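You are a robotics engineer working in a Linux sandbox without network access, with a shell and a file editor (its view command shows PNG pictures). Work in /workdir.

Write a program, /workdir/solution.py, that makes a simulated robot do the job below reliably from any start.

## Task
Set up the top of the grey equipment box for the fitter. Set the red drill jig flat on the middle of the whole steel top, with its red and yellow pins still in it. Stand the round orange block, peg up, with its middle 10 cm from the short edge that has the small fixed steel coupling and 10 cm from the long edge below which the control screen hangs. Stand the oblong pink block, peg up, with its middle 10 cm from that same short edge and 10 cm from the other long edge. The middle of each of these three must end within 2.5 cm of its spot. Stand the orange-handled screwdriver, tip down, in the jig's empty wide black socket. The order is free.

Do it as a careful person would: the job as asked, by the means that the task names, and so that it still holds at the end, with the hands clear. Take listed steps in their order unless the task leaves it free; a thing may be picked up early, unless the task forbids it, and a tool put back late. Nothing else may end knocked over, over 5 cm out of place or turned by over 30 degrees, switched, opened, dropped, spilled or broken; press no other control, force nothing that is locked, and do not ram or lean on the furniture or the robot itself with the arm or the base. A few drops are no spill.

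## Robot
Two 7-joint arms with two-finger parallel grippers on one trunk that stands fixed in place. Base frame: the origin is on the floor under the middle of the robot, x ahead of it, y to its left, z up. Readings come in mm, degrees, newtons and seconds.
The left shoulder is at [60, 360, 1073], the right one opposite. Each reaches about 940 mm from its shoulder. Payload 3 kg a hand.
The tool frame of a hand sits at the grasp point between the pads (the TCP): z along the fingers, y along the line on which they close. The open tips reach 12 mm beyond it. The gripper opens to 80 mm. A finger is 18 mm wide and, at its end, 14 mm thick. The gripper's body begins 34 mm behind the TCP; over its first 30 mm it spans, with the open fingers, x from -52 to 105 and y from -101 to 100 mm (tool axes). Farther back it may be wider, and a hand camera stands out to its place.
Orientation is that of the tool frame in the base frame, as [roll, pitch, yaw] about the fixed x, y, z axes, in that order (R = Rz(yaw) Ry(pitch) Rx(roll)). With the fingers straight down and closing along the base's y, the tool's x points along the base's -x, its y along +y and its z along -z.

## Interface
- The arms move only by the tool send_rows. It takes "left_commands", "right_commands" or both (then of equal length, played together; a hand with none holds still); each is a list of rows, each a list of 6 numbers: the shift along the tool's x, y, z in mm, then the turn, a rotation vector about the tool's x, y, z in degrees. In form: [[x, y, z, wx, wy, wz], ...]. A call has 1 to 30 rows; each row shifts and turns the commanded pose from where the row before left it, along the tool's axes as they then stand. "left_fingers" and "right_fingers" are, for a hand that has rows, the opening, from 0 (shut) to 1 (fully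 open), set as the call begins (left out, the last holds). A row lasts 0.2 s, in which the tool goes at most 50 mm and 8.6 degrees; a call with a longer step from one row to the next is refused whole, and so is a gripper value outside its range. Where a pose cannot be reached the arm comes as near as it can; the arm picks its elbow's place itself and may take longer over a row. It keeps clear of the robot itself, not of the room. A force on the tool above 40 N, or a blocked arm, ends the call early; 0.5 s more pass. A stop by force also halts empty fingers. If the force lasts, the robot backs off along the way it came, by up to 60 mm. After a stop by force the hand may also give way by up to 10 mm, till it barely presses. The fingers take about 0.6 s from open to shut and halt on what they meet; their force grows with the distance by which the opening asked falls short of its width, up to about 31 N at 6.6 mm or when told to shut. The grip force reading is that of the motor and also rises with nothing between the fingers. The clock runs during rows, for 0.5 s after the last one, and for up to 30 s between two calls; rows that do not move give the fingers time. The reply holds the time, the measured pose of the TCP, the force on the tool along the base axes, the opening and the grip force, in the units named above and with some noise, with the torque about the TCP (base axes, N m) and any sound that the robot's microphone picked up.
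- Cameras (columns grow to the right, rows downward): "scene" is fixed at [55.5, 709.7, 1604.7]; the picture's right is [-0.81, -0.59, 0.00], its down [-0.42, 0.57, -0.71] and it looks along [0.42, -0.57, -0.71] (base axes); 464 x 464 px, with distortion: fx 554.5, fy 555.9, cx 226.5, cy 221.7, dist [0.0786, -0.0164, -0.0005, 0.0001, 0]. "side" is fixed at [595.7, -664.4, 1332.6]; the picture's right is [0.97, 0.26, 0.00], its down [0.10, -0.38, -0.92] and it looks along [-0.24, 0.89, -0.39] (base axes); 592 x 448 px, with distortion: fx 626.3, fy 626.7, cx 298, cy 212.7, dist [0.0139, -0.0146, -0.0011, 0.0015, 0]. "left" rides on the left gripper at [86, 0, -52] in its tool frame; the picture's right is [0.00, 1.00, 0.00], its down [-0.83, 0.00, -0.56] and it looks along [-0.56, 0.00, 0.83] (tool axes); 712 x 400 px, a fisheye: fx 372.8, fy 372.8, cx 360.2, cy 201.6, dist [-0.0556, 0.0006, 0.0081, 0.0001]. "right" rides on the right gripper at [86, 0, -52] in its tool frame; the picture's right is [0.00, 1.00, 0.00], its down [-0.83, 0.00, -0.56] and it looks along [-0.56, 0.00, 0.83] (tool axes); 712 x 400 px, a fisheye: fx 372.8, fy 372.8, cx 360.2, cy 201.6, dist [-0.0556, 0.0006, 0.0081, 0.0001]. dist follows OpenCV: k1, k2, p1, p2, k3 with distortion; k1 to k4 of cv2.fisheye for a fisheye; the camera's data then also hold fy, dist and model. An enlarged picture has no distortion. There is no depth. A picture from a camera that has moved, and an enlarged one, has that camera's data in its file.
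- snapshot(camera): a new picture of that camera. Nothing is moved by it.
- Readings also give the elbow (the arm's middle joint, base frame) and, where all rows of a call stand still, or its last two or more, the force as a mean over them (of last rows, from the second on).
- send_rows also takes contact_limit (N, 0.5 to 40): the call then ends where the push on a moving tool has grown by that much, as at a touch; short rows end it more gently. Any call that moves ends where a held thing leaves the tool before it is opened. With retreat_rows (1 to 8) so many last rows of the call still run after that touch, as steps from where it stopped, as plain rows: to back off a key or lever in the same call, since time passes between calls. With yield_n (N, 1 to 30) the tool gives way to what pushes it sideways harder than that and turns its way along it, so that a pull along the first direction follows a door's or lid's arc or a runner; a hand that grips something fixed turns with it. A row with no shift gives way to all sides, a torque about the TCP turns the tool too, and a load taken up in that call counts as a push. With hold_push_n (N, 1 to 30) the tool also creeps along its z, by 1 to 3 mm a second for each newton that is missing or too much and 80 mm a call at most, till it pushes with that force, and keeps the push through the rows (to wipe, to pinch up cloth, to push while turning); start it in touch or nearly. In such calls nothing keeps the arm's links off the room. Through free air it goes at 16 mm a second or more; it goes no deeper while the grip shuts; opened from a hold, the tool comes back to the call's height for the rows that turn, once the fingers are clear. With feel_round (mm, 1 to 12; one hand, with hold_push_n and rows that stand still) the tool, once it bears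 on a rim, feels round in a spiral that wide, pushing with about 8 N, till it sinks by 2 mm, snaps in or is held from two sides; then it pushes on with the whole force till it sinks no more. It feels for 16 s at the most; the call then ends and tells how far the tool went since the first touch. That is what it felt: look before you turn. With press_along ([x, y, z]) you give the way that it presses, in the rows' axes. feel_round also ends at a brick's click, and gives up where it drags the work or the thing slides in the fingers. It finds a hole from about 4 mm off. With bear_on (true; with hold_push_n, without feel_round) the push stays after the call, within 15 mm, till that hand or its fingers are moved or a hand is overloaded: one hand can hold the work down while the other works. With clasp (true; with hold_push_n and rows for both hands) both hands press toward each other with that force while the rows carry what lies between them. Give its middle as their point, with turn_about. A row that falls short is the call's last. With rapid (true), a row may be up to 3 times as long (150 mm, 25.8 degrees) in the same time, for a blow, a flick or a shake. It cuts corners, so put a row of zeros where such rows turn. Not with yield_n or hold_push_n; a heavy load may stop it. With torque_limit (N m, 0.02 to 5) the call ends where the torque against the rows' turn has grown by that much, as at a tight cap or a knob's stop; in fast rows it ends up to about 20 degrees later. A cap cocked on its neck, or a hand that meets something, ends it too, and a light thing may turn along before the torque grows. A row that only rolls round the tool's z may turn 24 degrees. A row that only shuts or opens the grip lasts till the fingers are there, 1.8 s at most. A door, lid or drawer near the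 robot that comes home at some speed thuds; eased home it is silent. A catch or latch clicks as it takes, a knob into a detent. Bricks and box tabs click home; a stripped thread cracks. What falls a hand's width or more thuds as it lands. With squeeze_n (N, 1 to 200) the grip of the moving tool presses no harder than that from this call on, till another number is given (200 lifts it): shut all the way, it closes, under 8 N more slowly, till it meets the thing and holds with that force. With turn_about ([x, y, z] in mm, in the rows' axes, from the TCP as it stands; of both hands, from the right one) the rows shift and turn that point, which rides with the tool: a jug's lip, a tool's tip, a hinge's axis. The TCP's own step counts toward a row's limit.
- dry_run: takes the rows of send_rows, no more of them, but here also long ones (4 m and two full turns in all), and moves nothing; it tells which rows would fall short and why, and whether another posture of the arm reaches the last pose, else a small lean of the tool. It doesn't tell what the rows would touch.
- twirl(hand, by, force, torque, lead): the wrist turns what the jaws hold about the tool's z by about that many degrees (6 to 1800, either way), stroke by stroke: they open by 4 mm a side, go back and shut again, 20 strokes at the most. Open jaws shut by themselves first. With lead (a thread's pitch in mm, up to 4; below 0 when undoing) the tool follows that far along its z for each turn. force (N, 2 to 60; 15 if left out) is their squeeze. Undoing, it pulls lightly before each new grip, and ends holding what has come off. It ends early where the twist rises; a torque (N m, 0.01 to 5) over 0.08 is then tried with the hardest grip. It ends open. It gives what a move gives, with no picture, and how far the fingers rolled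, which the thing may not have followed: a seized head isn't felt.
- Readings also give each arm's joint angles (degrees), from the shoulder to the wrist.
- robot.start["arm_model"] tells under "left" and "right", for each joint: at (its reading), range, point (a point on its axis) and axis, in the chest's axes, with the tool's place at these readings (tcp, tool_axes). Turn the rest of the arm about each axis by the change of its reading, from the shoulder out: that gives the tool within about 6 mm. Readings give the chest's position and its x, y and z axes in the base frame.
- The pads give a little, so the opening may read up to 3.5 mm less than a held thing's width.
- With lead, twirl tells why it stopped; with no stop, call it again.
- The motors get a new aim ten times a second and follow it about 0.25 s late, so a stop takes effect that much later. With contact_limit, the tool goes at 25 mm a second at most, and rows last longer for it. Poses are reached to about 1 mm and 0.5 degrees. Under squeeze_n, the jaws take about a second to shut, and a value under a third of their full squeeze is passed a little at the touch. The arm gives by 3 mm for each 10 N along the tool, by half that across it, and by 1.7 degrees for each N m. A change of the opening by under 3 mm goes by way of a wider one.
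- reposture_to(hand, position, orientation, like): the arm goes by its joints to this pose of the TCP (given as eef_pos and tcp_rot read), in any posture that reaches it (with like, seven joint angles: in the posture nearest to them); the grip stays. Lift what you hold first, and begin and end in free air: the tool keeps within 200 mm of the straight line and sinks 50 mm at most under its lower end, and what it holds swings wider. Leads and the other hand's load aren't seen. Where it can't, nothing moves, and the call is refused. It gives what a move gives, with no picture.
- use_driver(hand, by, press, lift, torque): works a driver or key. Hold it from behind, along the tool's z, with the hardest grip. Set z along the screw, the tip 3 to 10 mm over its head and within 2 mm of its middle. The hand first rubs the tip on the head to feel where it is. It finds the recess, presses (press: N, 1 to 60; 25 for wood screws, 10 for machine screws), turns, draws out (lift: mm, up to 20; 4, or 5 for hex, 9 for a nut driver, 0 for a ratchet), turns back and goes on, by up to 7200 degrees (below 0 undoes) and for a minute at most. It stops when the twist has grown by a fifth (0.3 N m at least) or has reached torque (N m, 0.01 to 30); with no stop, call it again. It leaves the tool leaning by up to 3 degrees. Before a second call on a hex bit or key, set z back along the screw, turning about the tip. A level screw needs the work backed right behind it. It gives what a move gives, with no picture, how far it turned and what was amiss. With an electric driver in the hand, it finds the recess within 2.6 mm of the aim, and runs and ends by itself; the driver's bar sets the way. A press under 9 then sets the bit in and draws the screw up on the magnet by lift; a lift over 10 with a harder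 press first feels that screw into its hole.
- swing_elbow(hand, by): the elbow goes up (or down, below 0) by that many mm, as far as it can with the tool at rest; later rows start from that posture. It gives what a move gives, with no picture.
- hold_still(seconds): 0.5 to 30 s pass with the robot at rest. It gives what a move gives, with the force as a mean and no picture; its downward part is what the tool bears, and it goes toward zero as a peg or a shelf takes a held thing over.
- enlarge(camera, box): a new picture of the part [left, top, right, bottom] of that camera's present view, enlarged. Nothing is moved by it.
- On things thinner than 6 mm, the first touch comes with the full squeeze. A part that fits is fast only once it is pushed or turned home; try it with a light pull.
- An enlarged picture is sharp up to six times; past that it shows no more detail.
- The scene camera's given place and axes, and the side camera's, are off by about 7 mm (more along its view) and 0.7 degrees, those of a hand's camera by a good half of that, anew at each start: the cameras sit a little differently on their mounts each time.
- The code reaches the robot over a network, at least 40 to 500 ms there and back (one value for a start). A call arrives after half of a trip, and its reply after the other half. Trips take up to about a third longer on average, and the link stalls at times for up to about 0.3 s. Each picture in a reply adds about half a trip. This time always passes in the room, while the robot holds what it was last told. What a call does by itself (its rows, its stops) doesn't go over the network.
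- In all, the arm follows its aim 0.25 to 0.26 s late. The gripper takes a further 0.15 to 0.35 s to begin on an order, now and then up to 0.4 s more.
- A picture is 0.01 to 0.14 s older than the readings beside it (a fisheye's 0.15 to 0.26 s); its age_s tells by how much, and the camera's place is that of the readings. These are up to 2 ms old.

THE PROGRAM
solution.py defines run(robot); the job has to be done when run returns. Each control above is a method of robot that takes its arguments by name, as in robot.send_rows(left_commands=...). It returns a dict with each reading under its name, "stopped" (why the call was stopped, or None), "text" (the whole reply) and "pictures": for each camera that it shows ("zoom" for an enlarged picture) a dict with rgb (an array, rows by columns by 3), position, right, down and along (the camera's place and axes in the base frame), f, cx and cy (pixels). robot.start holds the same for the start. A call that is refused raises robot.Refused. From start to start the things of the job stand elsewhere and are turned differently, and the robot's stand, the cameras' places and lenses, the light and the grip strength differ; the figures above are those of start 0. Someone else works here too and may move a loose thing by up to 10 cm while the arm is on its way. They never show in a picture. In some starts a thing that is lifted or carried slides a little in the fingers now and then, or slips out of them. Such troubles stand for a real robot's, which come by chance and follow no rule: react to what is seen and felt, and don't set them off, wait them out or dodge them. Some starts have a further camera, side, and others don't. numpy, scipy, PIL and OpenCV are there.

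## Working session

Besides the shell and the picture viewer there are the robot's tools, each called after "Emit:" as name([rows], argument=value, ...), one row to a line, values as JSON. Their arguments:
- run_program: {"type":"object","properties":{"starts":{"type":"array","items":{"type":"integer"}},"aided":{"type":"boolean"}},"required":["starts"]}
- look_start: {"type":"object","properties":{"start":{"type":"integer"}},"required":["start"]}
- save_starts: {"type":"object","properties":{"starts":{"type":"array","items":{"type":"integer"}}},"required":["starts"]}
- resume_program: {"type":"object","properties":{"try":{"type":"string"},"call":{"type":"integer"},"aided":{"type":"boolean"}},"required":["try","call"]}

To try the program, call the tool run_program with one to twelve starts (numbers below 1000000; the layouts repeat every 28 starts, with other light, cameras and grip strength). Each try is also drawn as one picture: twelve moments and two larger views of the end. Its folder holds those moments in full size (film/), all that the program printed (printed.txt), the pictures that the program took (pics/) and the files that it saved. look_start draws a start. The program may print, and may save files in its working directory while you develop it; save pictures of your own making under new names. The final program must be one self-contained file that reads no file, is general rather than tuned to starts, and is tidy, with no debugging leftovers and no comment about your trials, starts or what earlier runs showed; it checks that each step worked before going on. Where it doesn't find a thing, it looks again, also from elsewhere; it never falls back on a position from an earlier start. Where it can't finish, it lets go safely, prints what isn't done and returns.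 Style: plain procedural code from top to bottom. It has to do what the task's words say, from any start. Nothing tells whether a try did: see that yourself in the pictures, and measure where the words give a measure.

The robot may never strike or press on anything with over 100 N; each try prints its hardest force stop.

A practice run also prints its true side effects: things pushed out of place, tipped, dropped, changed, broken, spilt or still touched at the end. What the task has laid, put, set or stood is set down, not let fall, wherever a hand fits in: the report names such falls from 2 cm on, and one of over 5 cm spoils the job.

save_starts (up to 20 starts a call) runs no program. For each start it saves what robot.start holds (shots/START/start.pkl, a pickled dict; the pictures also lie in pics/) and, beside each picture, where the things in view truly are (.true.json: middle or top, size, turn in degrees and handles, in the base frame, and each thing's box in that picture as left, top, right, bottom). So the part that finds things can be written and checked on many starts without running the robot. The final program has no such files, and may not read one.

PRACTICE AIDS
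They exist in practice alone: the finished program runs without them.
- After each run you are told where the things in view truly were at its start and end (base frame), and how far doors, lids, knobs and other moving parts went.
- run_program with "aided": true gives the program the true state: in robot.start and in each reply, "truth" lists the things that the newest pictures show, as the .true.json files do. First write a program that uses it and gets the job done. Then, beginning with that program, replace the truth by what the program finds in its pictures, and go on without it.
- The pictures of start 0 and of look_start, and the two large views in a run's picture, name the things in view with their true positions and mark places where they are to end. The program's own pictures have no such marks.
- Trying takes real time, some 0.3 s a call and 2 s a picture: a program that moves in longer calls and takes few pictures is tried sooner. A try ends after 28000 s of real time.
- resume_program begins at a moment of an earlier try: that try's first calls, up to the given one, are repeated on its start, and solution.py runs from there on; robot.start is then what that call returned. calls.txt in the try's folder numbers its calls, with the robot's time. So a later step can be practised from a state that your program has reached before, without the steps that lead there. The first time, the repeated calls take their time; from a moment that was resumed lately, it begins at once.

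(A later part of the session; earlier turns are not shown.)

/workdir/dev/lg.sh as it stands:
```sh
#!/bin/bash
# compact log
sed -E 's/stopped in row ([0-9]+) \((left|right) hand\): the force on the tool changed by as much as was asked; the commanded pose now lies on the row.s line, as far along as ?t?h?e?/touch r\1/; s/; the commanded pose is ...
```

View /tmp/z.png

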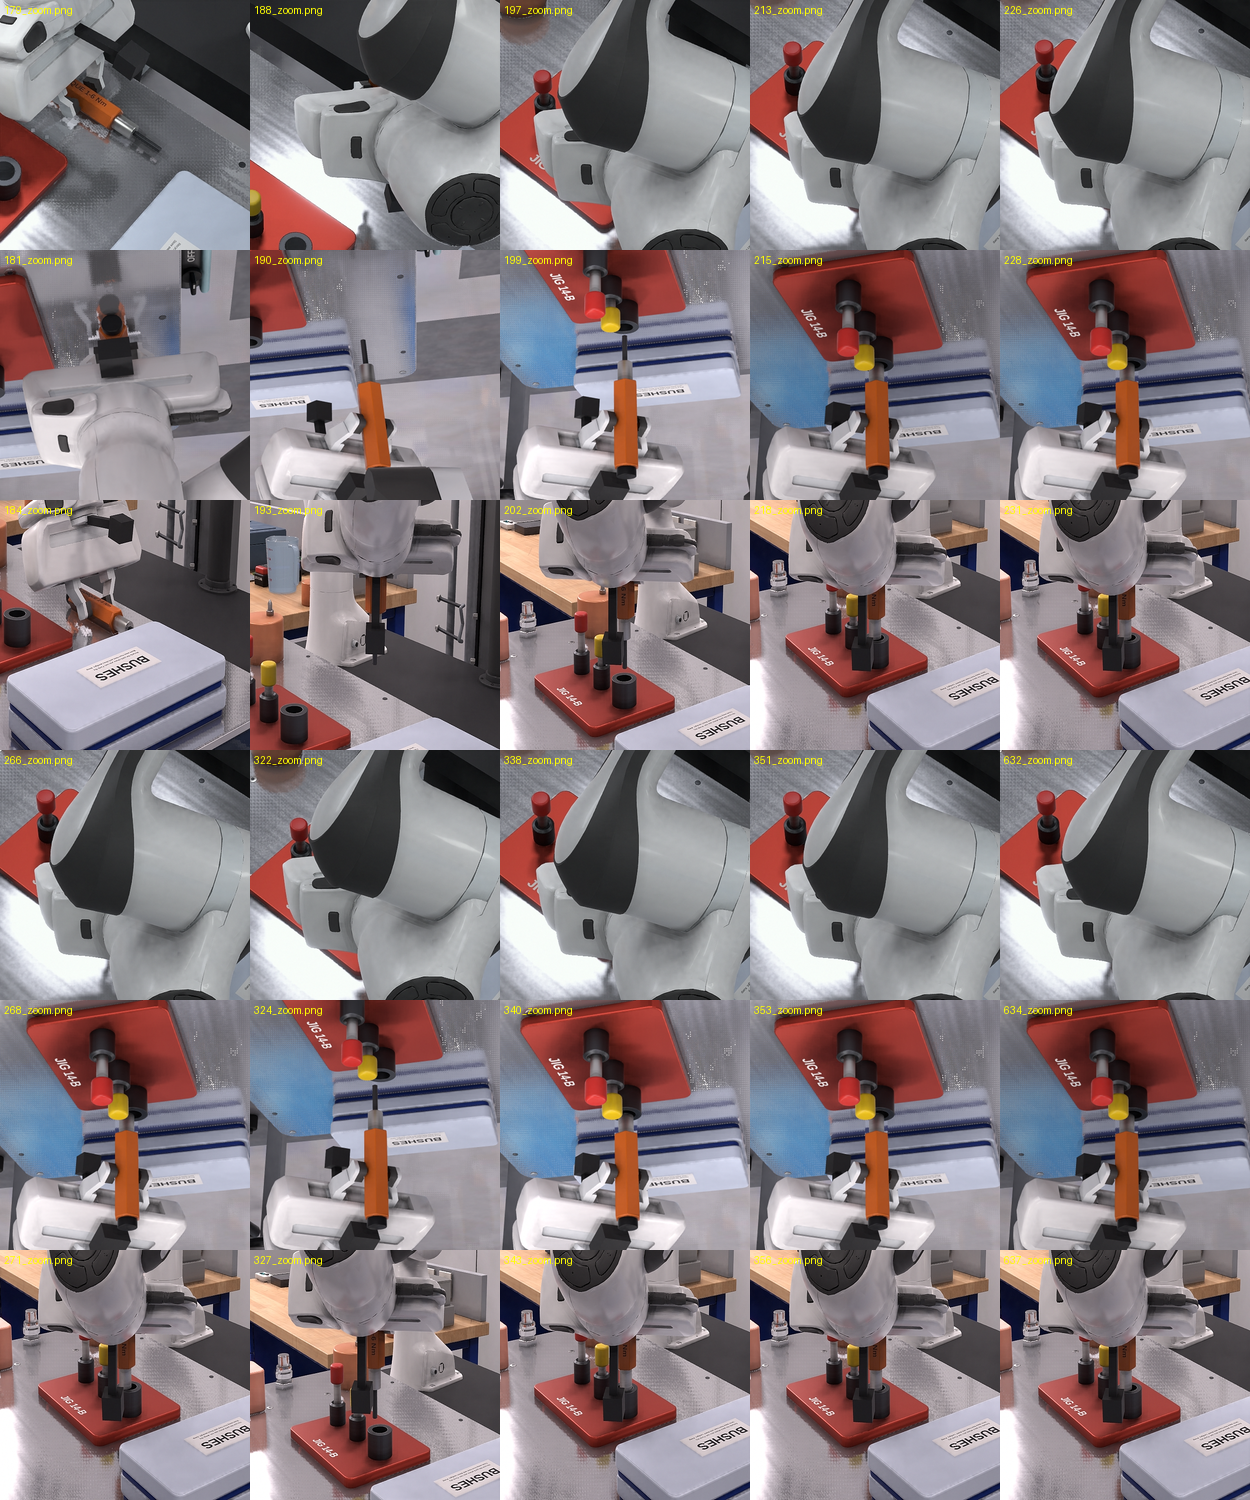

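```bash
cd /workdir && cat src/f_plan.py; cat dev/probe.py
```

```text
# ---------------------------------------------------------------- planning

# Opening before the grip, widths read when held, weight (N), places for the middle of the pads
# with their costs, and turns about the vertical that a carry may give the thing.
GRIPS = {
    "round": {"opening": 80, "held": (72, 79), "weight": 3, "turns": (0,),
              "places": [(0, 0, 49, 0), (0, 0, 53, 6)]},
    "jig": {"opening": 46, "held": (24.3, 29.5), "weight": 12, "turns": (0, -20, 20, -45, 45),
            "places": [(0, 0, 40.3, 0)]},
    "oblong": {"opening": 80, "held": (66, 73.5), "weight": 2.5, "turns": (0, -30, 30, -60, 60, -90, 90),
               "places": [(x, 0, z, abs(x) / 3 + z - 45) for x in (0, -8, 8) for z in (45, 49, 53)]},
    "driver": {"opening": 44, "held": (23, 32), "weight": 2.5, "turns": (0, -45, 45, -90, 90),
               "places": [(0, y, 2, abs(y - 3) / 2) for y in (3, -7, 13, -20, 26)]},
}
LOAD_POINTS = {name: thing_points(name) for name in (*JOB, "room for the hand")}
# Heights of the screwdriver's tip: over the rim before it goes in; over the socket's floor with the
# collar just clear of the rim, and once the collar is in.
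TIP_HOVER, COLLAR_CLEAR, SEATED = 18.0, 12.0, 3.8
# Heights to which a carry may lift a thing. At the lowest it passes over nothing, so a slip does no harm.
LIFTS = (9, 21, 35, 51, 68, 100)
LOW = LIFTS[:1]


def goal(world, name):
    """A thing's pose on its spot, turned as it is now."""
    pose = world["poses"][name]
    return moved(pose, placed(world["top"], SPOTS[name]) - pose[:3, 3])


def turn_tip_down(driver):
    """The rotation vector that would bring the screwdriver upright."""
    axis = np.cross(driver[:3, 1], [0, 0, -1])
    sine = max(np.linalg.norm(axis), 1e-9)
    return axis / sine * np.degrees(np.arctan2(sine, -driver[2, 1]))


def tip_in_jig(world):
    """The screwdriver's tip measured from the floor of the socket, and the angle of its lean."""
    driver = world["poses"]["driver"]
    return placed(driver, TIP) - placed(world["poses"]["jig"], SOCKET_FLOOR), np.linalg.norm(turn_tip_down(driver))


def in_place(world, name):
    if name not in world["poses"] or name == "driver" and "jig" not in world["poses"]:
        return False
    if name == "driver":
        tip, lean = tip_in_jig(world)
        return np.linalg.norm(tip[:2]) < 13 and tip[2] < SEATED + 1 and lean < 22
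    return np.linalg.norm(difference(world["poses"][name], goal(world, name))[0]) < 15


def riders(world, name):
    """The things that move when this one is carried."""
    return [name, "driver"] if name == "jig" and in_place(world, "driver") else [name]


def is_slid(world, name):
    return name == "jig" and world["jig too heavy"]


def bystanders(world, name):
    return [(thing, pose) for thing, pose in world["poses"].items() if thing not in riders(world, name)]


def hand_gaps(world, things, poses, name):
    """Distances from the hand, open for the named thing, to things and to the top itself."""
    body, fingers = placed(poses, HAND_POINTS), placed(poses, finger_points(GRIPS[name]["opening"]))
    lowest = np.minimum(body[..., 2].min(-1), fingers[..., 2].min(-1))
    return np.concatenate([gaps(things, body), gaps(things, fingers, SHAPES[name][0]),
                           np.minimum(lowest - world["height"] + 1, FAR)[None]])


def strain(room):
    """Cost of working that near to a joint's limit."""
    return np.where(room > 3, 80 / np.clip(room, 3, 30), np.inf)


def grasp_options(world, name):
    """For each hand the poses in which it can grip a thing, with joint angles and costs."""
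    pose, places = world["poses"][name], np.array(GRIPS[name]["places"])
    headings = {"oblong": (0, 180), "driver": (-90, 90)}.get(name, range(0, 360, 15))
    place, headings, tilts = combinations(range(len(places)), headings, (0, -10, 10, -20, 20, -27, 27))
    grasps = (frame(placed(pose, places[place, :3])) @ hand_down(azimuth(pose[:3, 1]) - 90 + headings, tilts)
              @ frame([0, 0, -PAD_MIDDLE]))
    distances = hand_gaps(world, world["poses"].items(), grasps, name)
    costs = crowding(distances) + places[place, 3] + 0.2 * np.abs(tilts) * (name != "driver")
    for failed in world["failed grasps"]:
        shift, spin = difference(failed, grasps)
        costs += 15 * (np.linalg.norm(shift, axis=1) < 20) * (np.linalg.norm(spin, axis=1) < 14)
    grasps, costs = grasps[distances.min(0) > 0.5], costs[distances.min(0) > 0.5]
    options = {}
    for hand in HANDS if len(grasps) else ():
        joints, room = inverse(world["arms"][hand], grasps)
        room = np.minimum(room, inverse(world["arms"][hand], above(world, hand, grasps)[0], joints, 12)[1])
        if (room > 3).any():
            options[hand] = grasps[room > 3], joints[room > 3], (costs + strain(room))[room > 3]
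    return options


def top_grid(world, anchor, spacing):
    """Places in a square grid through anchor that lie on the top."""
    line = np.arange(-720, 721, spacing)
    grid = anchor + combinations(line, line, [0]).T @ world["top"][:3, :3].T
    return grid[inside_top(world["top"], grid) > min(40, inside_top(world["top"], anchor) - 1)]


def route(world, name, hand, grasp, shift, turn, joints, end_joints, lifts):
    """The lowest way to carry a gripped thing round the others: poses of the hand and the cost, or None."""
    pose = world["poses"][name]
    start = pose[:3, 3]
    staggered = top_grid(world, start + world["top"][:3, :3] @ [8, 8, 0], 16)
    staggered = staggered[np.linalg.norm(staggered - start, axis=1) < 160]
    cells = np.vstack([start, start + shift, top_grid(world, start, 16), staggered]) - start
    gone, left = np.linalg.norm(cells, axis=1), np.linalg.norm(cells - shift, axis=1)
    share = (gone / (gone + left + 1e-6))[:, None]

    def carried(shifts, shares):
        return frame(start + shifts, upward(turn) * shares) @ frame(-start)

    moves = carried(cells, share)
    room = inverse(world["arms"][hand], moves @ grasp, joints + (end_joints - joints) * share, 15)[1]
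    load = np.vstack([placed(pose, LOAD_POINTS[name]), placed(grasp, np.vstack([HAND_POINTS, finger_points(80)]))])
    pairs = cKDTree(cells).query_pairs(24, output_type="ndarray")
    lengths = np.linalg.norm(cells[pairs[:, 0]] - cells[pairs[:, 1]], axis=1) + 1
    near_rim = np.maximum(70 - inside_top(world["top"], start + cells), 0) / 15
    lifts = (1,) if is_slid(world, name) else lifts
    for lift in lifts:
        low = load[load[:, 2] + lift < skyline(world) + FAR] + upward(lift)
        distances = gaps(bystanders(world, name), placed(moves, low))
        least = distances.min(0)
        needed = np.minimum(5, np.minimum(least[0] - 1 + gone / 12, least[1] - 1 + left / 12))
        costs = np.where(least >= needed, crowding(distances) + strain(room) + near_rim, np.inf)
        weights = lengths * costs[pairs].mean(1)
        usable = np.isfinite(weights)
        graph = coo_matrix((weights[usable], pairs[usable].T), (len(cells),) * 2)
        totals, previous = csgraph.dijkstra(graph, False, 1, True)
        if np.isfinite(totals[0]):
            way = [0]
            while way[-1] != 1:
                way.append(previous[way[-1]])
            way = np.c_[cells, share][way]
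            way[1:-1] = (way[:-2] + way[1:-1] + way[2:]) / 3
            return carried(way[:, :3] + upward(lift), way[:, 3:]) @ grasp, 0.6 * (lift - lifts[0]) + totals[0] / 600
    return None


def plan_carry(world, name, spots, spot_costs, lifts):
    """The best way to move a thing to one of the spots, or None."""
    pose, candidates = world["poses"][name], []
    for hand, (grasps, joints, costs) in grasp_options(world, name).items() if len(spots) else ():
        grip, spot, turn = combinations(range(len(grasps)), range(len(spots)), GRIPS[name]["turns"])
        moves = frame(spots[spot], upward(turn)) @ frame(-pose[:3, 3])
        ends = moves @ grasps[grip]
        end_joints, room = inverse(world["arms"][hand], ends, joints[grip], 22)
        totals = costs[grip] + spot_costs[spot] + strain(room) + 0.06 * np.abs(turn)
        best = np.argsort(totals)[:min(200, (room > 3).sum())]
        if len(best):
            others = bystanders(world, name)
            distances = np.concatenate([hand_gaps(world, others, ends[best], name)[:-1],
                                        gaps(others, placed(moves[best] @ pose, LOAD_POINTS[name]))])
            totals = totals[best] + crowding(distances)
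            shifts = spots[spot] - pose[:3, 3]
            candidates += [(total, hand, grasps[grip[i]], shifts[i], turn[i], joints[grip[i]], end_joints[i])
                           for total, i, gap in zip(totals, best, distances.min(0)) if gap > 2]
    candidates.sort(key=lambda candidate: candidate[0])
    plan, tried = None, []
    for total, hand, grasp, shift, turn, joints, end_joints in candidates:
        if len(tried) == 16 or plan and total > plan["cost"] - 8:
            break
        if all(np.abs(np.r_[joints, end_joints] - earlier).max() > 9 for earlier in tried):
            tried.append(np.r_[joints, end_joints])
            found = route(world, name, hand, grasp, shift, turn, joints, end_joints, lifts)
            if found and (not plan or total + found[1] < plan["cost"]):
                plan = {"name": name, "hand": hand, "grasp": grasp, "joints": joints,
                        "way": found[0], "end": moved(pose, shift, upward(turn)), "cost": total + found[1]}
    return plan


def claims(world, name):
    """What a thing must keep clear of: the others, and the room to grip the screwdriver while it lies."""
    things = bystanders(world, name)
    if name != "driver" and "driver" in world["poses"] and not in_place(world, "driver"):
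        things.append(("room for the hand", world["poses"]["driver"]))
    return things


def free_places(world, name, count=8, apart=55):
    """Places for a thing that both arms reach well and that are nobody else's spot, with their costs."""
    pose = world["poses"][name]
    spots = top_grid(world, pose[:3, 3], 20)
    spots[:, 2] = world["height"] + HANDLE_RADIUS * (name == "driver")
    things = claims(world, name)
    things += [(thing, goal(world, thing)) for thing in SPOTS if thing != name and thing in world["poses"]]
    points = np.vstack([LOAD_POINTS[name], *[LOAD_POINTS["room for the hand"]] * (name == "driver")])
    distances = gaps(things, placed(moved(pose, spots - pose[:3, 3]), points))
    reach = np.max([np.linalg.norm((spots - arm["point"][0])[:, :2], axis=1) for arm in world["arms"].values()], 0)
    way = np.linalg.norm(spots - pose[:3, 3], axis=1)
    near_rim = np.maximum(80 - inside_top(world["top"], spots), 0)
    costs = crowding(distances) + np.maximum(reach - 760, 0) / 6 + near_rim / 5 + way / 50
    if name in SPOTS:
        costs += np.linalg.norm(spots - goal(world, name)[:3, 3], axis=1) / 25
    chosen = []
    for index in np.argsort(costs):
        if distances[:, index].min() > 6 and way[index] > 15 and len(chosen) < count:
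            if all(np.linalg.norm(spots[index] - spots[earlier]) > apart for earlier in chosen):
                chosen.append(index)
    return spots[chosen], costs[chosen]


def plan_stand(world, options):
    """The best way to turn the screwdriver tip down and bring it over the socket, or None."""
    pose, jig = world["poses"]["driver"], world["poses"]["jig"]
    start, pitch = pose[:3, 3], turn_tip_down(pose)
    hover = placed(jig, SOCKET_RIM) + upward(TIP_HOVER + TIP[1])
    seated = placed(jig, SOCKET_FLOOR) + upward(TIP[1])
    first_turns = (0, -40, 40, -80, 80) if np.linalg.norm(pitch) > 45 else (0,)
    for lift, extra in (22, 0), (60, 0), (100, 50):
        raised = np.r_[start[:2], max(start[2], world["height"] + HANDLE_RADIUS + lift)]
        upright = np.r_[start[:2], hover[2] + extra]
        shares = np.linspace(0, 1, 7)
        turning, crossing = np.linspace(raised, upright, 7), np.linspace(upright, hover + upward(extra), 7)
        places = np.vstack([turning, crossing, hover, seated])
        plan = None
        for hand, (grasps, joints, costs) in options.items():
            grip, first, second = combinations(range(len(grasps)), first_turns, range(-90, 91, 30))
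            pitches = np.outer(np.r_[shares, [1] * 9], pitch)
            yaws = np.outer(first, np.r_[shares, [1] * 9]) + np.outer(second, np.r_[[0] * 7, shares, 1, 1])
            moves = frame(places, upward(yaws)) @ frame(spin=pitches) @ frame(-start)
            ways, angles = moves @ grasps[grip, None], joints[grip]
            ways = np.concatenate([ways, drawn_back(ways[:, -1:])], 1)
            alive, least_room = np.arange(len(grip)), np.full(len(grip), 90.0)
            for step in range(ways.shape[1]):
                if len(alive):
                    new_angles, room = inverse(world["arms"][hand], ways[alive, step], angles[alive], 10)
                    smooth = np.abs(new_angles - angles[alive]).max(1) < 40
                    angles[alive] = new_angles
                    least_room[alive] = np.minimum(least_room[alive], np.where(smooth, room, -1))
                    alive = alive[least_room[alive] > 3]
            level = np.degrees(np.arcsin(-ways[:, -1, 2, 2]))
            tip_hidden = ways[:, -1, 2, 0] > 0
            totals = costs[grip] + 2 * strain(least_room) + 0.05 * (np.abs(first) + np.abs(second))
            totals += 0.4 * (27 - level) + 3 * tip_hidden
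            best = np.argsort(totals)[:min(60, len(alive))]
            if not len(best):
                continue
            others = bystanders(world, "driver")
            load = placed(moves[best, :-1] @ pose, LOAD_POINTS["driver"])
            distances = np.vstack([hand_gaps(world, others, ways[best], "driver").min(-1), gaps(others, load).min(-1),
                                   np.minimum(load[..., 2].min((1, 2)) - world["height"], FAR)])
            totals = np.where(distances.min(0) > 5, totals[best] + crowding(distances), np.inf)
            if totals.min() < (plan["cost"] if plan else np.inf):
                index = best[totals.argmin()]
                plan = {"name": "driver", "hand": hand, "grasp": grasps[grip[index]], "joints": joints[grip[index]],
                        "turning": ways[index, :7], "crossing": ways[index, 7:-2], "cost": totals.min()}
        if plan:
            return plan
    return None


def in_the_way(world, name):
    """The loose things that take up a thing's spot or, for the screwdriver, the room to grip it."""
    if name == "driver":
        points = placed(world["poses"][name], LOAD_POINTS["room for the hand"])
    else:
        points = placed(goal(world, name), LOAD_POINTS[name])
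    things = [thing for thing, pose in claims(world, name) if gaps([(thing, pose)], points).min() < 3]
    return [thing for thing in JOB if thing in things or thing == "driver" and "room for the hand" in things]


def plan_direct(world, name, lifts):
    """Carry a thing to its spot, if that is free."""
    if in_the_way(world, name):
        return None
    return plan_carry(world, name, goal(world, name)[None, :3, 3], np.zeros(1), lifts)


def after(world, plan):
    """The world as it would be once a carry is done."""
    return dict(world, poses={**world["poses"], plan["name"]: plan["end"]})


def plan_low(world, name):
    """Carry a block low to its spot, or to a place from which it can go on there just as low."""
    plan = plan_direct(world, name, LOW)
    if plan:
        return plan
    home, (spots, costs) = goal(world, name)[:3, 3], free_places(world, name)
    nearer = np.linalg.norm(spots - home, axis=1) < 0.75 * np.linalg.norm(world["poses"][name][:3, 3] - home)
    plan = plan_carry(world, name, spots[nearer], costs[nearer], LOW)
    return plan if plan and plan_direct(after(world, plan), name, LOW) else None


def plan_lane(world, name, thing):
    """Move a thing that bars a block's low way: to its own spot if that will do, else to a free place near by."""
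    rest = {bystander: pose for bystander, pose in world["poses"].items() if bystander != thing}
    if thing in world["unsure"] or in_place(world, "driver") or not plan_low(dict(world, poses=rest), name):
        return None
    spots, costs = free_places(world, thing, 60, 35)
    if thing in SPOTS:
        plan = not in_place(world, thing) and plan_direct(world, thing, LOW)
        if plan and plan_low(after(world, plan), name):
            return plan
        off_spot = np.linalg.norm(spots - goal(world, thing)[:3, 3], axis=1) > 30
        spots, costs = spots[off_spot], costs[off_spot]
    plans = []
    for index in np.argsort(costs + np.linalg.norm(spots - world["poses"][thing][:3, 3], axis=1) / 3):
        plan = len(plans) < 3 and plan_carry(world, thing, spots[[index]], costs[[index]] / 4, LOW)
        lane = plan and plan_low(after(world, plan), name)
        if lane:
            plans.append(dict(plan, cost=plan["cost"] + lane["cost"]))
    return min(plans, key=lambda plan: plan["cost"], default=None)


def next_plan(world, open_jobs, keep_low):
    """Move a thing to its spot if that can be done; else move one aside, to make room or to pass it on.

    With keep_low, the jig and the screwdriver give way to a block, so that it need not be lifted over them.
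    """
    for name in BLOCKS:
        if keep_low and name in open_jobs and not in_the_way(world, name):
            plan = plan_low(world, name) or plan_lane(world, name, "jig") or plan_lane(world, name, "driver")
            if plan:
                return plan
    names = [name for name in open_jobs if name in SPOTS] or ["driver"] * ("jig" not in world["unsure"])
    aside = []
    for name in names:
        plan = plan_direct(world, name, LIFTS) if name in SPOTS else plan_stand(world, grasp_options(world, name))
        if plan:
            return plan
        aside += [*in_the_way(world, name), name]
    for name in dict.fromkeys(aside):
        plan = name not in world["unsure"] and plan_carry(world, name, *free_places(world, name), LIFTS)
        if plan:
            return plan
    return None
def run(robot):
    s = robot.start
    print(s.get("stopped"))
    for h in ("left","right"):
        print(h, *[s.get(h+k) for k in ("_eef_pos", "_tcp_rot", "_ft_force", "_torque", "_width", "_gripper_force")])
    for c in ("scene","side","left","right"):
        try: robot.snapshot(camera=c)
        except robot.Refused: pass
```

```bash
cd /workdir && cat runs/046_start519/pics/{182,191,200,216,229,269,341}_left.json | tr -d ' \n' | sed 's/}{/}\n{/g' | cut -c1-400; echo; dev/lg.sh 047 | tail -32
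```

```text
{"position":[406.5,279.7,971.5],"right":[1.0,0.003,-0.0015],"down":[0.0031,-0.9924,0.123],"along":[-0.0011,-0.123,-0.9924],"f":372.8,"cx":360.2,"cy":201.6,"fy":372.8,"dist":[-0.0556,0.0006,0.0081,0.0001],"model":"fisheye","age_s":0.177}
{"position":[466.8,297.9,985.7],"right":[0.7654,-0.6435,-0.0029],"down":[0.0773,0.0875,0.9932],"along":[-0.6389,-0.7604,0.1166],"f":372.8,"cx":360.2,"cy":201.6,"fy":372.8,"dist":[-0.0556,0.0006,0.0081,0.0001],"model":"fisheye","age_s":0.163}
{"position":[613.2,309.6,976.2],"right":[0.7651,-0.6439,-0.0039],"down":[0.0833,0.093,0.9922],"along":[-0.6386,-0.7594,0.1248],"f":372.8,"cx":360.2,"cy":201.6,"fy":372.8,"dist":[-0.0556,0.0006,0.0081,0.0001],"model":"fisheye","age_s":0.178}
{"position":[616.3,308.0,929.6],"right":[0.7598,-0.6502,-0.002],"down":[0.0813,0.0918,0.9925],"along":[-0.6451,-0.7542,0.1227],"f":372.8,"cx":360.2,"cy":201.6,"fy":372.8,"dist":[-0.0556,0.0006,0.0081,0.0001],"model":"fisheye","age_s":0.168}
{"position":[618.5,308.9,930.4],"right":[0.7664,-0.6424,-0.0049],"down":[0.081,0.089,0.9928],"along":[-0.6373,-0.7613,0.1202],"f":372.8,"cx":360.2,"cy":201.6,"fy":372.8,"dist":[-0.0556,0.0006,0.0081,0.0001],"model":"fisheye","age_s":0.18}
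{"position":[620.7,309.4,930.2],"right":[0.7642,-0.645,-0.0061],"down":[0.0839,0.09,0.9924],"along":[-0.6395,-0.7588,0.1229],"f":372.8,"cx":360.2,"cy":201.6,"fy":372.8,"dist":[-0.0556,0.0006,0.0081,0.0001],"model":"fisheye","age_s":0.189}
{"position":[615.1,312.5,930.3],"right":[0.7618,-0.6479,-0.0011],"down":[0.0781,0.0902,0.9929],"along":[-0.6431,-0.7564,0.1192],"f":372.8,"cx":360.2,"cy":201.6,"fy":372.8,"dist":[-0.0556,0.0006,0.0081,0.0001],"model":"fisheye","age_s":0.176}

[218s/216] look 17 ['oblong'] True jig:0.83/54 oblong:0.88/153 round:0.75/30 driver:0.77/42 packs:0.72/33 | jig [1.4 0.5] oblong [0.6 0.4] round [1.2 -0.4] driver [0.8 0.5 0.6] packs [4.2 1. ]
[231s/224] reach True [0.6 0.4 0.1] [-0.1 -0. 0.4]
[233s/226] fingers left 0 -> 70.1 28.8 [0.6, -0.5, -0.7]
[234s/229] gripcheck 18 oblong [0. 0. 0.] [-0. -0. -0.] ['0.79/52'] oblong [0.6 0.5]
[262s/254] stop left touch r8 [680.3 -71.5 914.2] [0.1, -0.1, -2.9] [0.0, -0.03, 0.0] 70.1
[263s/255] fingers left 80.0 -> 80.2 0.0 [-0.4, 0.0, -0.2]
[268s/260] look 19 ['oblong'] True jig:0.87/75 oblong:0.90/192 round:0.75/30 driver:0.77/42 packs:0.75/38 | jig [1.4 0.5] oblong [1. -0.] round [1.2 -0.4] driver [0.8 0.5 0.6] packs [4.2 1. ]
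[268s/262] plan_stand 21
[268s/262] PLAN driver right h90 t27 at[404.8 146.8 884.6] c21 az-10 lev27 camUP
[284s/273] look 20 ['driver'] True jig:0.92/212 oblong:0.69/26 round:0.00/2 driver:0.91/205 packs:0.76/127 | jig [1.4 0.5] oblong [1. -0.] round [1.2 -0.4] driver [1.3 -0.4 0.6] packs [4.2 1. ]
[296s/280] reach True [0.4 1.1 -0.8] [0.1 0.1 0.2]
[298s/282] fingers right 0 -> 29.4 29.1 [-1.1, 1.2, 0.7]
[300s/292] look 21 ['driver'] True jig:0.95/375 oblong:0.00/0 round:0.00/1 driver:0.91/466 packs:0.93/148 | jig [1.4 0.5] oblong [1. -0.] round [1.2 -0.4] driver [1.4 0.1 0.6] packs [2.2 1. ]
[300s/292] plan_stand 13
[311s/309] look 22 ['driver'] True jig:0.86/445 oblong:0.80/49 round:0.57/178>0.59/172 driver:0.74/739>0.74/739 packs:0.89/80 | jig [1.4 0.5] oblong [1. -0.] round [1.2 -0.4] driver [1.6 1.1 1.3] tilt
[311s/309] tip [-150.5 -93.2 59.1] 0.29206527963332757
[311s/309] plan_stand 9
[322s/324] look 23 ['driver'] True jig:0.86/523 oblong:0.71/136 round:0.40/33>0.40/33 driver:0.61/654>0.75/653 packs:0.63/183>0.63/183 | jig [1.4 0.5] oblong [0.7 5.6] round [1.2 -0.4] driver [0.9 1.8
[322s/324] tip [3. 1.9 60.3] 0.714952263592265
[340s/336] stop right touch r7 [550.6 236.1 982.7] [0.1, 0.5, -0.6] [-0.02, 0.0, 0.0] 29.4
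[342s/348] look 24 ['driver'] True jig:0.81/399 oblong:0.77/118 round:0.23/21 driver:0.64/576>0.68/657 packs:0.72/214 | jig [1.4 0.5] oblong [0.7 5.6] round [1.2 -0.4] driver [8.3 -0.3 1.3] tilt90 pac
[342s/348] tip [17.1 -5.6 7.5] 6.144701784400602
[354s/355] stop right touch r7 [553.5 238.4 982.8] [-0.1, 0.3, -0.2] [0.04, -0.02, 0.01] 29.4
[355s/367] look 25 ['driver'] True jig:0.75/388 oblong:0.78/118 round:0.30/20 driver:0.62/583>0.66/628 packs:0.68/213 | jig [1.4 0.5] oblong [0.7 5.6] round [1.2 -0.4] driver [-0.9 -3. -0.7] tilt90 pa
[355s/367] tip [0.7 -9.7 5.3] 4.375586555777971
[367s/374] stop right touch r6 [551.4 240.1 982.7] [0.1, -0.4, -0.6] [-0.01, -0.04, 0.03] 29.4
[374s/380] stop right touch r12 [547.4 239.5 975.8] [0.0, 0.6, 0.0] [-0.01, -0.03, 0.01] 29.4
[374s/380] seat True
[376s/382] fingers right 53.4 -> 53.4 0.0 [-0.3, -0.1, 0.2]
[386s/393] look 26 ('round', 'jig', 'oblong', 'driver') True jig:0.91/250 oblong:0.93/133 round:0.72/93>0.72/93 driver:0.31/192>0.75/188 packs:0.78/270 | jig [0.8 0.7] oblong [1.2 1.1] round [1. 0.5] 
[386s/393] tip [-6.2 4.9 0.3] 13.932855535859899
[392s/397] END
```

```bash
cd /workdir && cat > solution.py <<'EOF'
def run(robot):
    s = robot.start
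    print(s.get("stopped"))
    print(*[s.get("left"+k) for k in ("_eef_pos", "_tcp_rot", "_ft_force", "_torque", "_width", "_gripper_force","_joint angles","_elbow")])
    seen={}
    for c in ("scene","side","left","right"):
        r=robot.snapshot(camera=c)
        for t in r.get("truth",[]): seen[t["name"]+str(t["centre"][2] if 'pack' in t["name"] else '') if "centre" in t else t["name"]]=t
    for n,t in seen.items():
        if any(k in n for k in ("driver","jig","pack")): print({k:v for k,v in t.items() if k!="box"})
    for i in range(10):
        r=robot.send_rows(left_commands=[[0.89,0,0.45,0,0,0],[0]*6,[0]*6])
        print(r["left_eef_pos"],r["left_ft_force"],r["left_torque"],r["stopped"])
        if max(abs(v) for v in r["left_ft_force"])>9: break
    for c in ("scene","side","right"):
        robot.snapshot(camera=c)
EOF
```

```text
(no output)
```

Emit:
resume_program(try="046_start519", call=184, aided=true)

```text
start 519: the program ran to its end; ended at 379 s after 12 calls; force stops 0; side effects: torque driver is still touched; picture: runs/048_start519/film.png
truly, at the start (base frame, mm): drill jig middle [664.0, 220.0, 887.0], turned 0.0 degrees; equipment box top top [554.0, 120.0, 866.0], turned 0.0 degrees; round locating nest middle [380.0, 440.0, 907.0], turned 0.0 degrees; oblong locating nest middle [719.0, 445.0, 907.0], turned 1.0 degrees; torque driver middle [404.0, 170.0, 879.0], turned 0.0 degrees; jig's bush socket top [664.0, 285.0, 867.0], turned 0.0 degrees; coupling dust cap middle [550.0, -135.0, 909.0], turned 0.0 degrees; sealed kit pack middle [545.0, 435.0, 906.0], turned 1.0 degrees; red locating pin middle [664.0, 155.0, 919.0], turned 0.0 degrees; sealed kit pack middle [543.0, 435.0, 879.0], turned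 0.0 degrees; yellow locating pin middle [664.0, 220.0, 911.0], turned 0.0 degrees; pendant power switch middle [311.0, 230.0, 795.0], turned to 90.0 degrees (shut 0.0, open 90.0); pendant stop button middle [311.0, 50.0, 803.0], slid to 0.0 (shut 0.0, open 5.0)
truly, at the end (base frame, mm): drill jig middle [554.0, 174.0, 887.0], turned 0.0 degrees; equipment box top top [554.0, 120.0, 866.0], turned 0.0 degrees; round locating nest middle [427.0, -70.0, 907.0], turned 0.0 degrees; oblong locating nest middle [681.0, -73.0, 907.0], turned 1.0 degrees; torque driver middle [556.0, 239.0, 951.0], turned -40.0 degrees; jig's bush socket top [554.0, 239.0, 867.0], turned 0.0 degrees; yellow locating pin middle [554.0, 174.0, 911.0], turned 0.0 degrees; red locating pin middle [554.0, 109.0, 919.0], turned 0.0 degrees; sealed kit pack middle [545.0, 435.0, 906.0], turned 1.0 degrees; sealed kit pack middle [543.0, 435.0, 879.0], turned 0.0 degrees; pendant power switch middle [311.0, 230.0, 795.0], turned to 90.0 degrees (shut 0.0, open 90.0); pendant stop button middle [311.0, 50.0, 803.0], slid to 0.0 (shut 0.0, open 5.0); coupling dust cap middle [550.0, -135.0, 909.0], turned 0.0 degrees; cordless control pendant middle [308.0, 140.0, 675.0], turned -90.0 degrees
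truly, parts that move: pendant power switch turns from 0 (shut) to 90 (open) degrees: 90 at the start, 90 to 90 on the way, 90 at the end; pendant stop button slides from 0 (shut) to 5 (open) mm: 0 at the start, 0 to 0 on the way, 0 at the end; equipment box isolator turns from 0 (shut) to 90 (open) degrees: 90 at the start, 90 to 90 on the way, 90 at the end; equipment box door turns from 0 (shut) to 110 (open) degrees: 0 at the start, 0 to 0 on the way, 0 at the end
stopped in row 8 (left hand): the force on the tool changed by as much as was asked; the commanded pose now lies on the row's line, as far along as the tool got
[559.7, 244.1, 975.7] [-179.6, 62.9, 50.0] [1.1, -0.5, -0.8] [0.03, -0.03, 0.0] 29.4 29.4 [30.4, 33.0, -40.0, 101.9, 53.4, 111.5, -154.4] [282.8, 291.6, 1303.7]
{'name': 'drill jig', 'centre': [554.0, 174.0, 887.0], 'size': [148.0, 198.0, 42.0], 'yaw': 0.0, 'tilt': 0, 'foot_top_z': [866.0, 908.0]}
{'name': 'torque driver', 'centre': [555.0, 239.0, 951.0], 'size': [30.0, 170.0, 26.0], 'yaw': -40.0, 'tilt': 90, 'foot_top_z': [866.0, 1036.0]}
{'name': "jig's bush socket", 'top': [554.0, 239.0, 867.0], 'size': [23.0, 23.0], 'yaw': 0.0}
{'name': 'sealed kit pack', 'centre': [545.0, 435.0, 906.0], 'size': [229.0, 114.0, 26.0], 'yaw': 1.0, 'tilt': 0, 'foot_top_z': [892.0, 919.0]}
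{'name': 'sealed kit pack', 'centre': [543.0, 435.0, 879.0], 'size': [229.0, 114.0, 26.0], 'yaw': 0.0, 'tilt': 0, 'foot_top_z': [866.0, 892.0]}
[560.3, 243.4, 976.0] [-0.3, 1.1, -0.2] [0.05, 0.02, -0.02] None
[560.4, 243.6, 976.0] [-0.9, 0.5, 2.6] [-0.01, 0.02, -0.01] None
[560.4, 243.5, 976.0] [-0.3, 0.5, 2.3] [0.03, 0.07, 0.03] None
[560.6, 243.7, 975.9] [-0.3, -0.5, 8.6] [0.0, 0.12, 0.02] None
[560.4, 243.6, 975.9] [-0.4, 1.4, 11.6] [0.06, 0.1, -0.02] None
```

```bash
cd /workdir && cat src/e_look.py; ls runs/047_start519 | tr '\n' ' '
```

```text
# ---------------------------------------------------------------- looking

def take_views(world, cameras, zoom_on=None):
    """New pictures; with zoom_on, a camera that is far from that point gives an enlarged one."""
    command(world, "hold_still", seconds=0.5)
    views = []
    for camera in cameras:
        view = make_view(world, camera, world["robot"].snapshot(camera=camera)["pictures"][camera])
        if zoom_on is not None and np.linalg.norm(zoom_on - view["position"]) > 300:
            pixel, half = project(world, view, zoom_on), 140 * view["f"] / np.linalg.norm(zoom_on - view["position"])
            size = view["blocked"].shape[::-1]
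            if (pixel > 0).all() and (pixel < size).all():
                box = np.clip([pixel - half, pixel + half], 0, size).astype(int).ravel().tolist()
                view = make_view(world, camera, world["robot"].enlarge(camera=camera, box=box)["pictures"]["zoom"])
        views.append(view)
    return views


def freedoms(world, name, seed):
    """The ways in which a thing may differ from a guess, likeliest first, each with the guess made to suit."""
    if name != "driver":
        return [(FLAT, seed)]
    if world["holding"]:
        across = grip_pose(world, world["holding"][0])[:3, 1]
        skew_axis = np.cross(across, seed[:3, 1])
        skew_axis /= np.linalg.norm(skew_axis)
        between_pads = FREE - np.outer(np.r_[0, 0, 0, skew_axis], np.r_[0, 0, 0, skew_axis])
        return [(between_pads, moved(seed, spin=skew_axis * np.degrees(np.arcsin(across @ seed[:3, 1]))))]
    lying = abs(seed[2, 1]) < 0.01 and abs(seed[2, 3] - world["height"] - HANDLE_RADIUS) < 1.5
    return [(FLAT, seed), (FREE, seed)] if lying else [(FREE, seed)]


def try_pose(world, views, name, seed, reaches=(20, 12, 8, 4, 2)):
    """Fit a thing from a guess. Returns the share of its outline that is seen to match, its size, and the pose."""
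    trials = []
    for freedom, guess in freedoms(world, name, seed):
        if not trials or trials[0][0] < 0.65:
            poses = {thing: pose for thing, pose in world["poses"].items() if thing not in world["unsure"]}
            poses[name] = guess
            matched, count = fit(world, views, poses, [name], reaches, freedom)[name]
            trials.append((matched / (count + 10) - 0.1 * len(trials), count, poses[name]))
    return max(trials, key=lambda trial: trial[0])


def guesses(world, views, name):
    """Poses from which to look for a thing that isn't just where it was thought to be."""
    old, seeds = world["poses"].get(name), []
    if name == "driver" and world["holding"]:
        across = grip_pose(world, world["holding"][0])[:3, 1]
        return [*(moved(old, old[:3, 1] * slide) for slide in (-30, -15, 15, 30)),
                *(moved(old, spin=across * angle) for angle in (-24, -12, 12, 24))]
    if name == "driver" and "jig" in world["poses"] and "top" in world:
        pivot = frame(placed(world["poses"]["jig"], SOCKET_FLOOR) + upward(32))
        seeds += [pivot @ frame(spin=upward(heading)) @ frame(spin=[LEAN - 90, 0, 0]) @ frame([0, 32, 0] - TIP)
                  for heading in range(0, 360, 30)]
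    known = old is not None and name not in world["unsure"]
    if known:
        seeds += search_thing(world, views, name, old[:3, 3], 220)
    if not known or "top" not in world:
        seeds += search_thing(world, views, name, world["middle"], 450 if "top" in world else 700)
    return seeds


def differs(name, first, last):
    """Whether two poses of a thing are farther apart than a fit to poor views may err."""
    shift, spin = difference(first, last)
    return np.linalg.norm(shift) > 8 or np.linalg.norm(spin) > 8 and name != "round"


def update(world, views, name, wanted, enough=0.5):
    """Bring a thing's pose up to date. A wanted thing that doesn't show clearly is marked as unsure.

    A thing that is only seen in passing keeps its pose unless the pictures clearly show that it has moved.
    """
    best = (0.0, 0, None)
    if name in world["poses"]:
        best = try_pose(world, views, name, world["poses"][name], (8, 4, 2, 1.5))
        if not wanted and best[1] < (80 if best[0] > 0.5 else 30):
            return
    if best[0] < (0.8 if wanted else 0.65):
        to_beat = best[0] + (0.03 if wanted else 0.15)
        for seed in guesses(world, views, name):
            trial = try_pose(world, views, name, seed)
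            if trial[0] > to_beat and trial[1] >= max(30 if wanted else 80, 0.5 * best[0] * best[1]):
                best, to_beat = trial, trial[0] + 0.03
    if best[0] > (enough if wanted else 0.65):
        if wanted or name in world["unsure"] or differs(name, world["poses"][name], best[2]):
            world["poses"][name] = best[2]
        world["unsure"].discard(name)
    elif wanted:
        world["unsure"].add(name)


def tell_ends_apart(world, views):
    """Turn the lying screwdriver's pose the way round that its black cap and shaft show, or mark it as unsure."""
    choices, scores = world["poses"]["driver"] @ frame(spin=upward([0, 180])), []
    for pose in choices:
        poses = {**world["poses"], "driver": pose, "cap and shaft": pose}
        matched, count = fit(world, views, poses, ["cap and shaft"], (2,), FIXED)["cap and shaft"]
        scores.append(2 * matched - count)
    if np.ptp(scores) < 15:
        world["unsure"].add("driver")
    else:
        world["poses"]["driver"] = choices[np.argmax(scores)]


def look(world, wanted, cameras=HANDS, zoom_on=None):
    """Take pictures and update all things. True if the wanted ones were seen."""
    views = take_views(world, cameras, zoom_on)
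    for name in FACES:
        update(world, views, name, name in wanted)
    if "driver" in set(wanted) - world["unsure"] and not world["holding"] and abs(world["poses"]["driver"][2, 1]) < 0.5:
        tell_ends_apart(world, views)
    return not world["unsure"] & set(wanted)


def calibrate_pads(world, hand, views):
    """Measure where the open pads are in the tool frame, as this hand's camera sees them."""
    shifts = []
    for view in views:
        if view["camera"] == hand:
            poses = {"pads": view["tool"]}
            bare = dict(view, blocked=np.full_like(view["blocked"], 1e4))
            matched, count = fit(world, [bare], poses, ["pads"], (5, 3, 2, 1, 1), SHIFT_ONLY)["pads"]
            if matched > 0.6 * count > 0:
                shifts.append(placed(np.linalg.inv(view["tool"]), poses["pads"][:3, 3]))
    if shifts:
        world["pad shifts"][hand] = frame(np.median(shifts, 0))


def survey(world, views, swing):
    """Add pictures from several sides, calibrate the cameras on the things, and find the top and its coupling."""
    for name in FACES:
        update(world, views, name, True, 0.2)
    if not set(JOB) - world["unsure"]:
        world["middle"] = world["middle"] + [0, 8 * swing, 0]
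    else:
        world["middle"] = search_top(world, views)[0][:3, 3]
    centre = world["poses"]["jig"][:3, 3] if "jig" in world["poses"] else world["middle"]
    for hand, side in zip(HANDS[::-1], (-1, 1)):
        bearing = azimuth(centre - world["arms"][hand]["point"][0]) + swing
        for aim in ((world["middle"] + [0, 120 * side, 0], 480, swing, -25), (centre, 280, bearing - 80, -15),
                    (centre, 260, bearing, 15), (centre, 280, bearing + 80, -15)):
            if aim_camera(world, hand, *aim):
                views += take_views(world, [hand])

    for enough in (0.2, 0.45):
        for name in FACES:
            update(world, views, name, True, enough)
        names = [name for name in JOB if name not in world["unsure"]]
        if not names:
            return False
        far = [view for view in views if view["camera"] not in HANDS]
        fit(world, far, world["poses"], names, (45, 30, 18, 10), FIXED, world["cameras"])
        fit(world, views, world["poses"], names, (10, 6, 3, 2, 1.5, 1.5), FLAT, world["cameras"])
    for hand in HANDS:
        calibrate_pads(world, hand, views)

    top, strength = search_top(world, views)
    ends = [top, top @ frame(spin=upward(180))]
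    contrasts = [coupling_contrast(world, views, end) for end in ends]
    if strength < 0.1 or max(contrasts) < max(3, 1.5 * min(contrasts)):
        return False
    world["top"] = ends[np.argmax(contrasts)]
    world["middle"] = top[:3, 3]
    world["poses"]["coupling"] = world["top"] @ frame(COUPLING)
    update(world, views, "packs", True, 0.45)
    return True


def look_elsewhere(world, name, attempt):
    """Look for a thing with both hands, from sides that change with each attempt."""
    target = world["poses"][name][:3, 3] if name in world["poses"] and attempt % 2 == 0 else world["middle"]
    views = []
    for hand, side in zip(HANDS, (1, -1)):
        if aim_camera(world, hand, target, 330 + 120 * (attempt % 2), side * (35 * attempt % 140 - 70), -10):
            views += take_views(world, [hand])
    views += take_views(world, [camera for camera in world["cameras"] if camera not in HANDS])
    for thing in FACES:
        update(world, views, thing, thing == name or thing in world["unsure"])

calls.txt film film.png log.txt look01.pkl look02.pkl look03.pkl look04.pkl look05.pkl look06.pkl look07.pkl look08.pkl look09.pkl look10.pkl look11.pkl look12.pkl look13.pkl look14.pkl look15.pkl look16.pkl look17.pkl look18.pkl look19.pkl look20.pkl look21.pkl look22.pkl look23.pkl look24.pkl look25.pkl look26.pkl look27.pkl pics printed.txt solution.py 
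```

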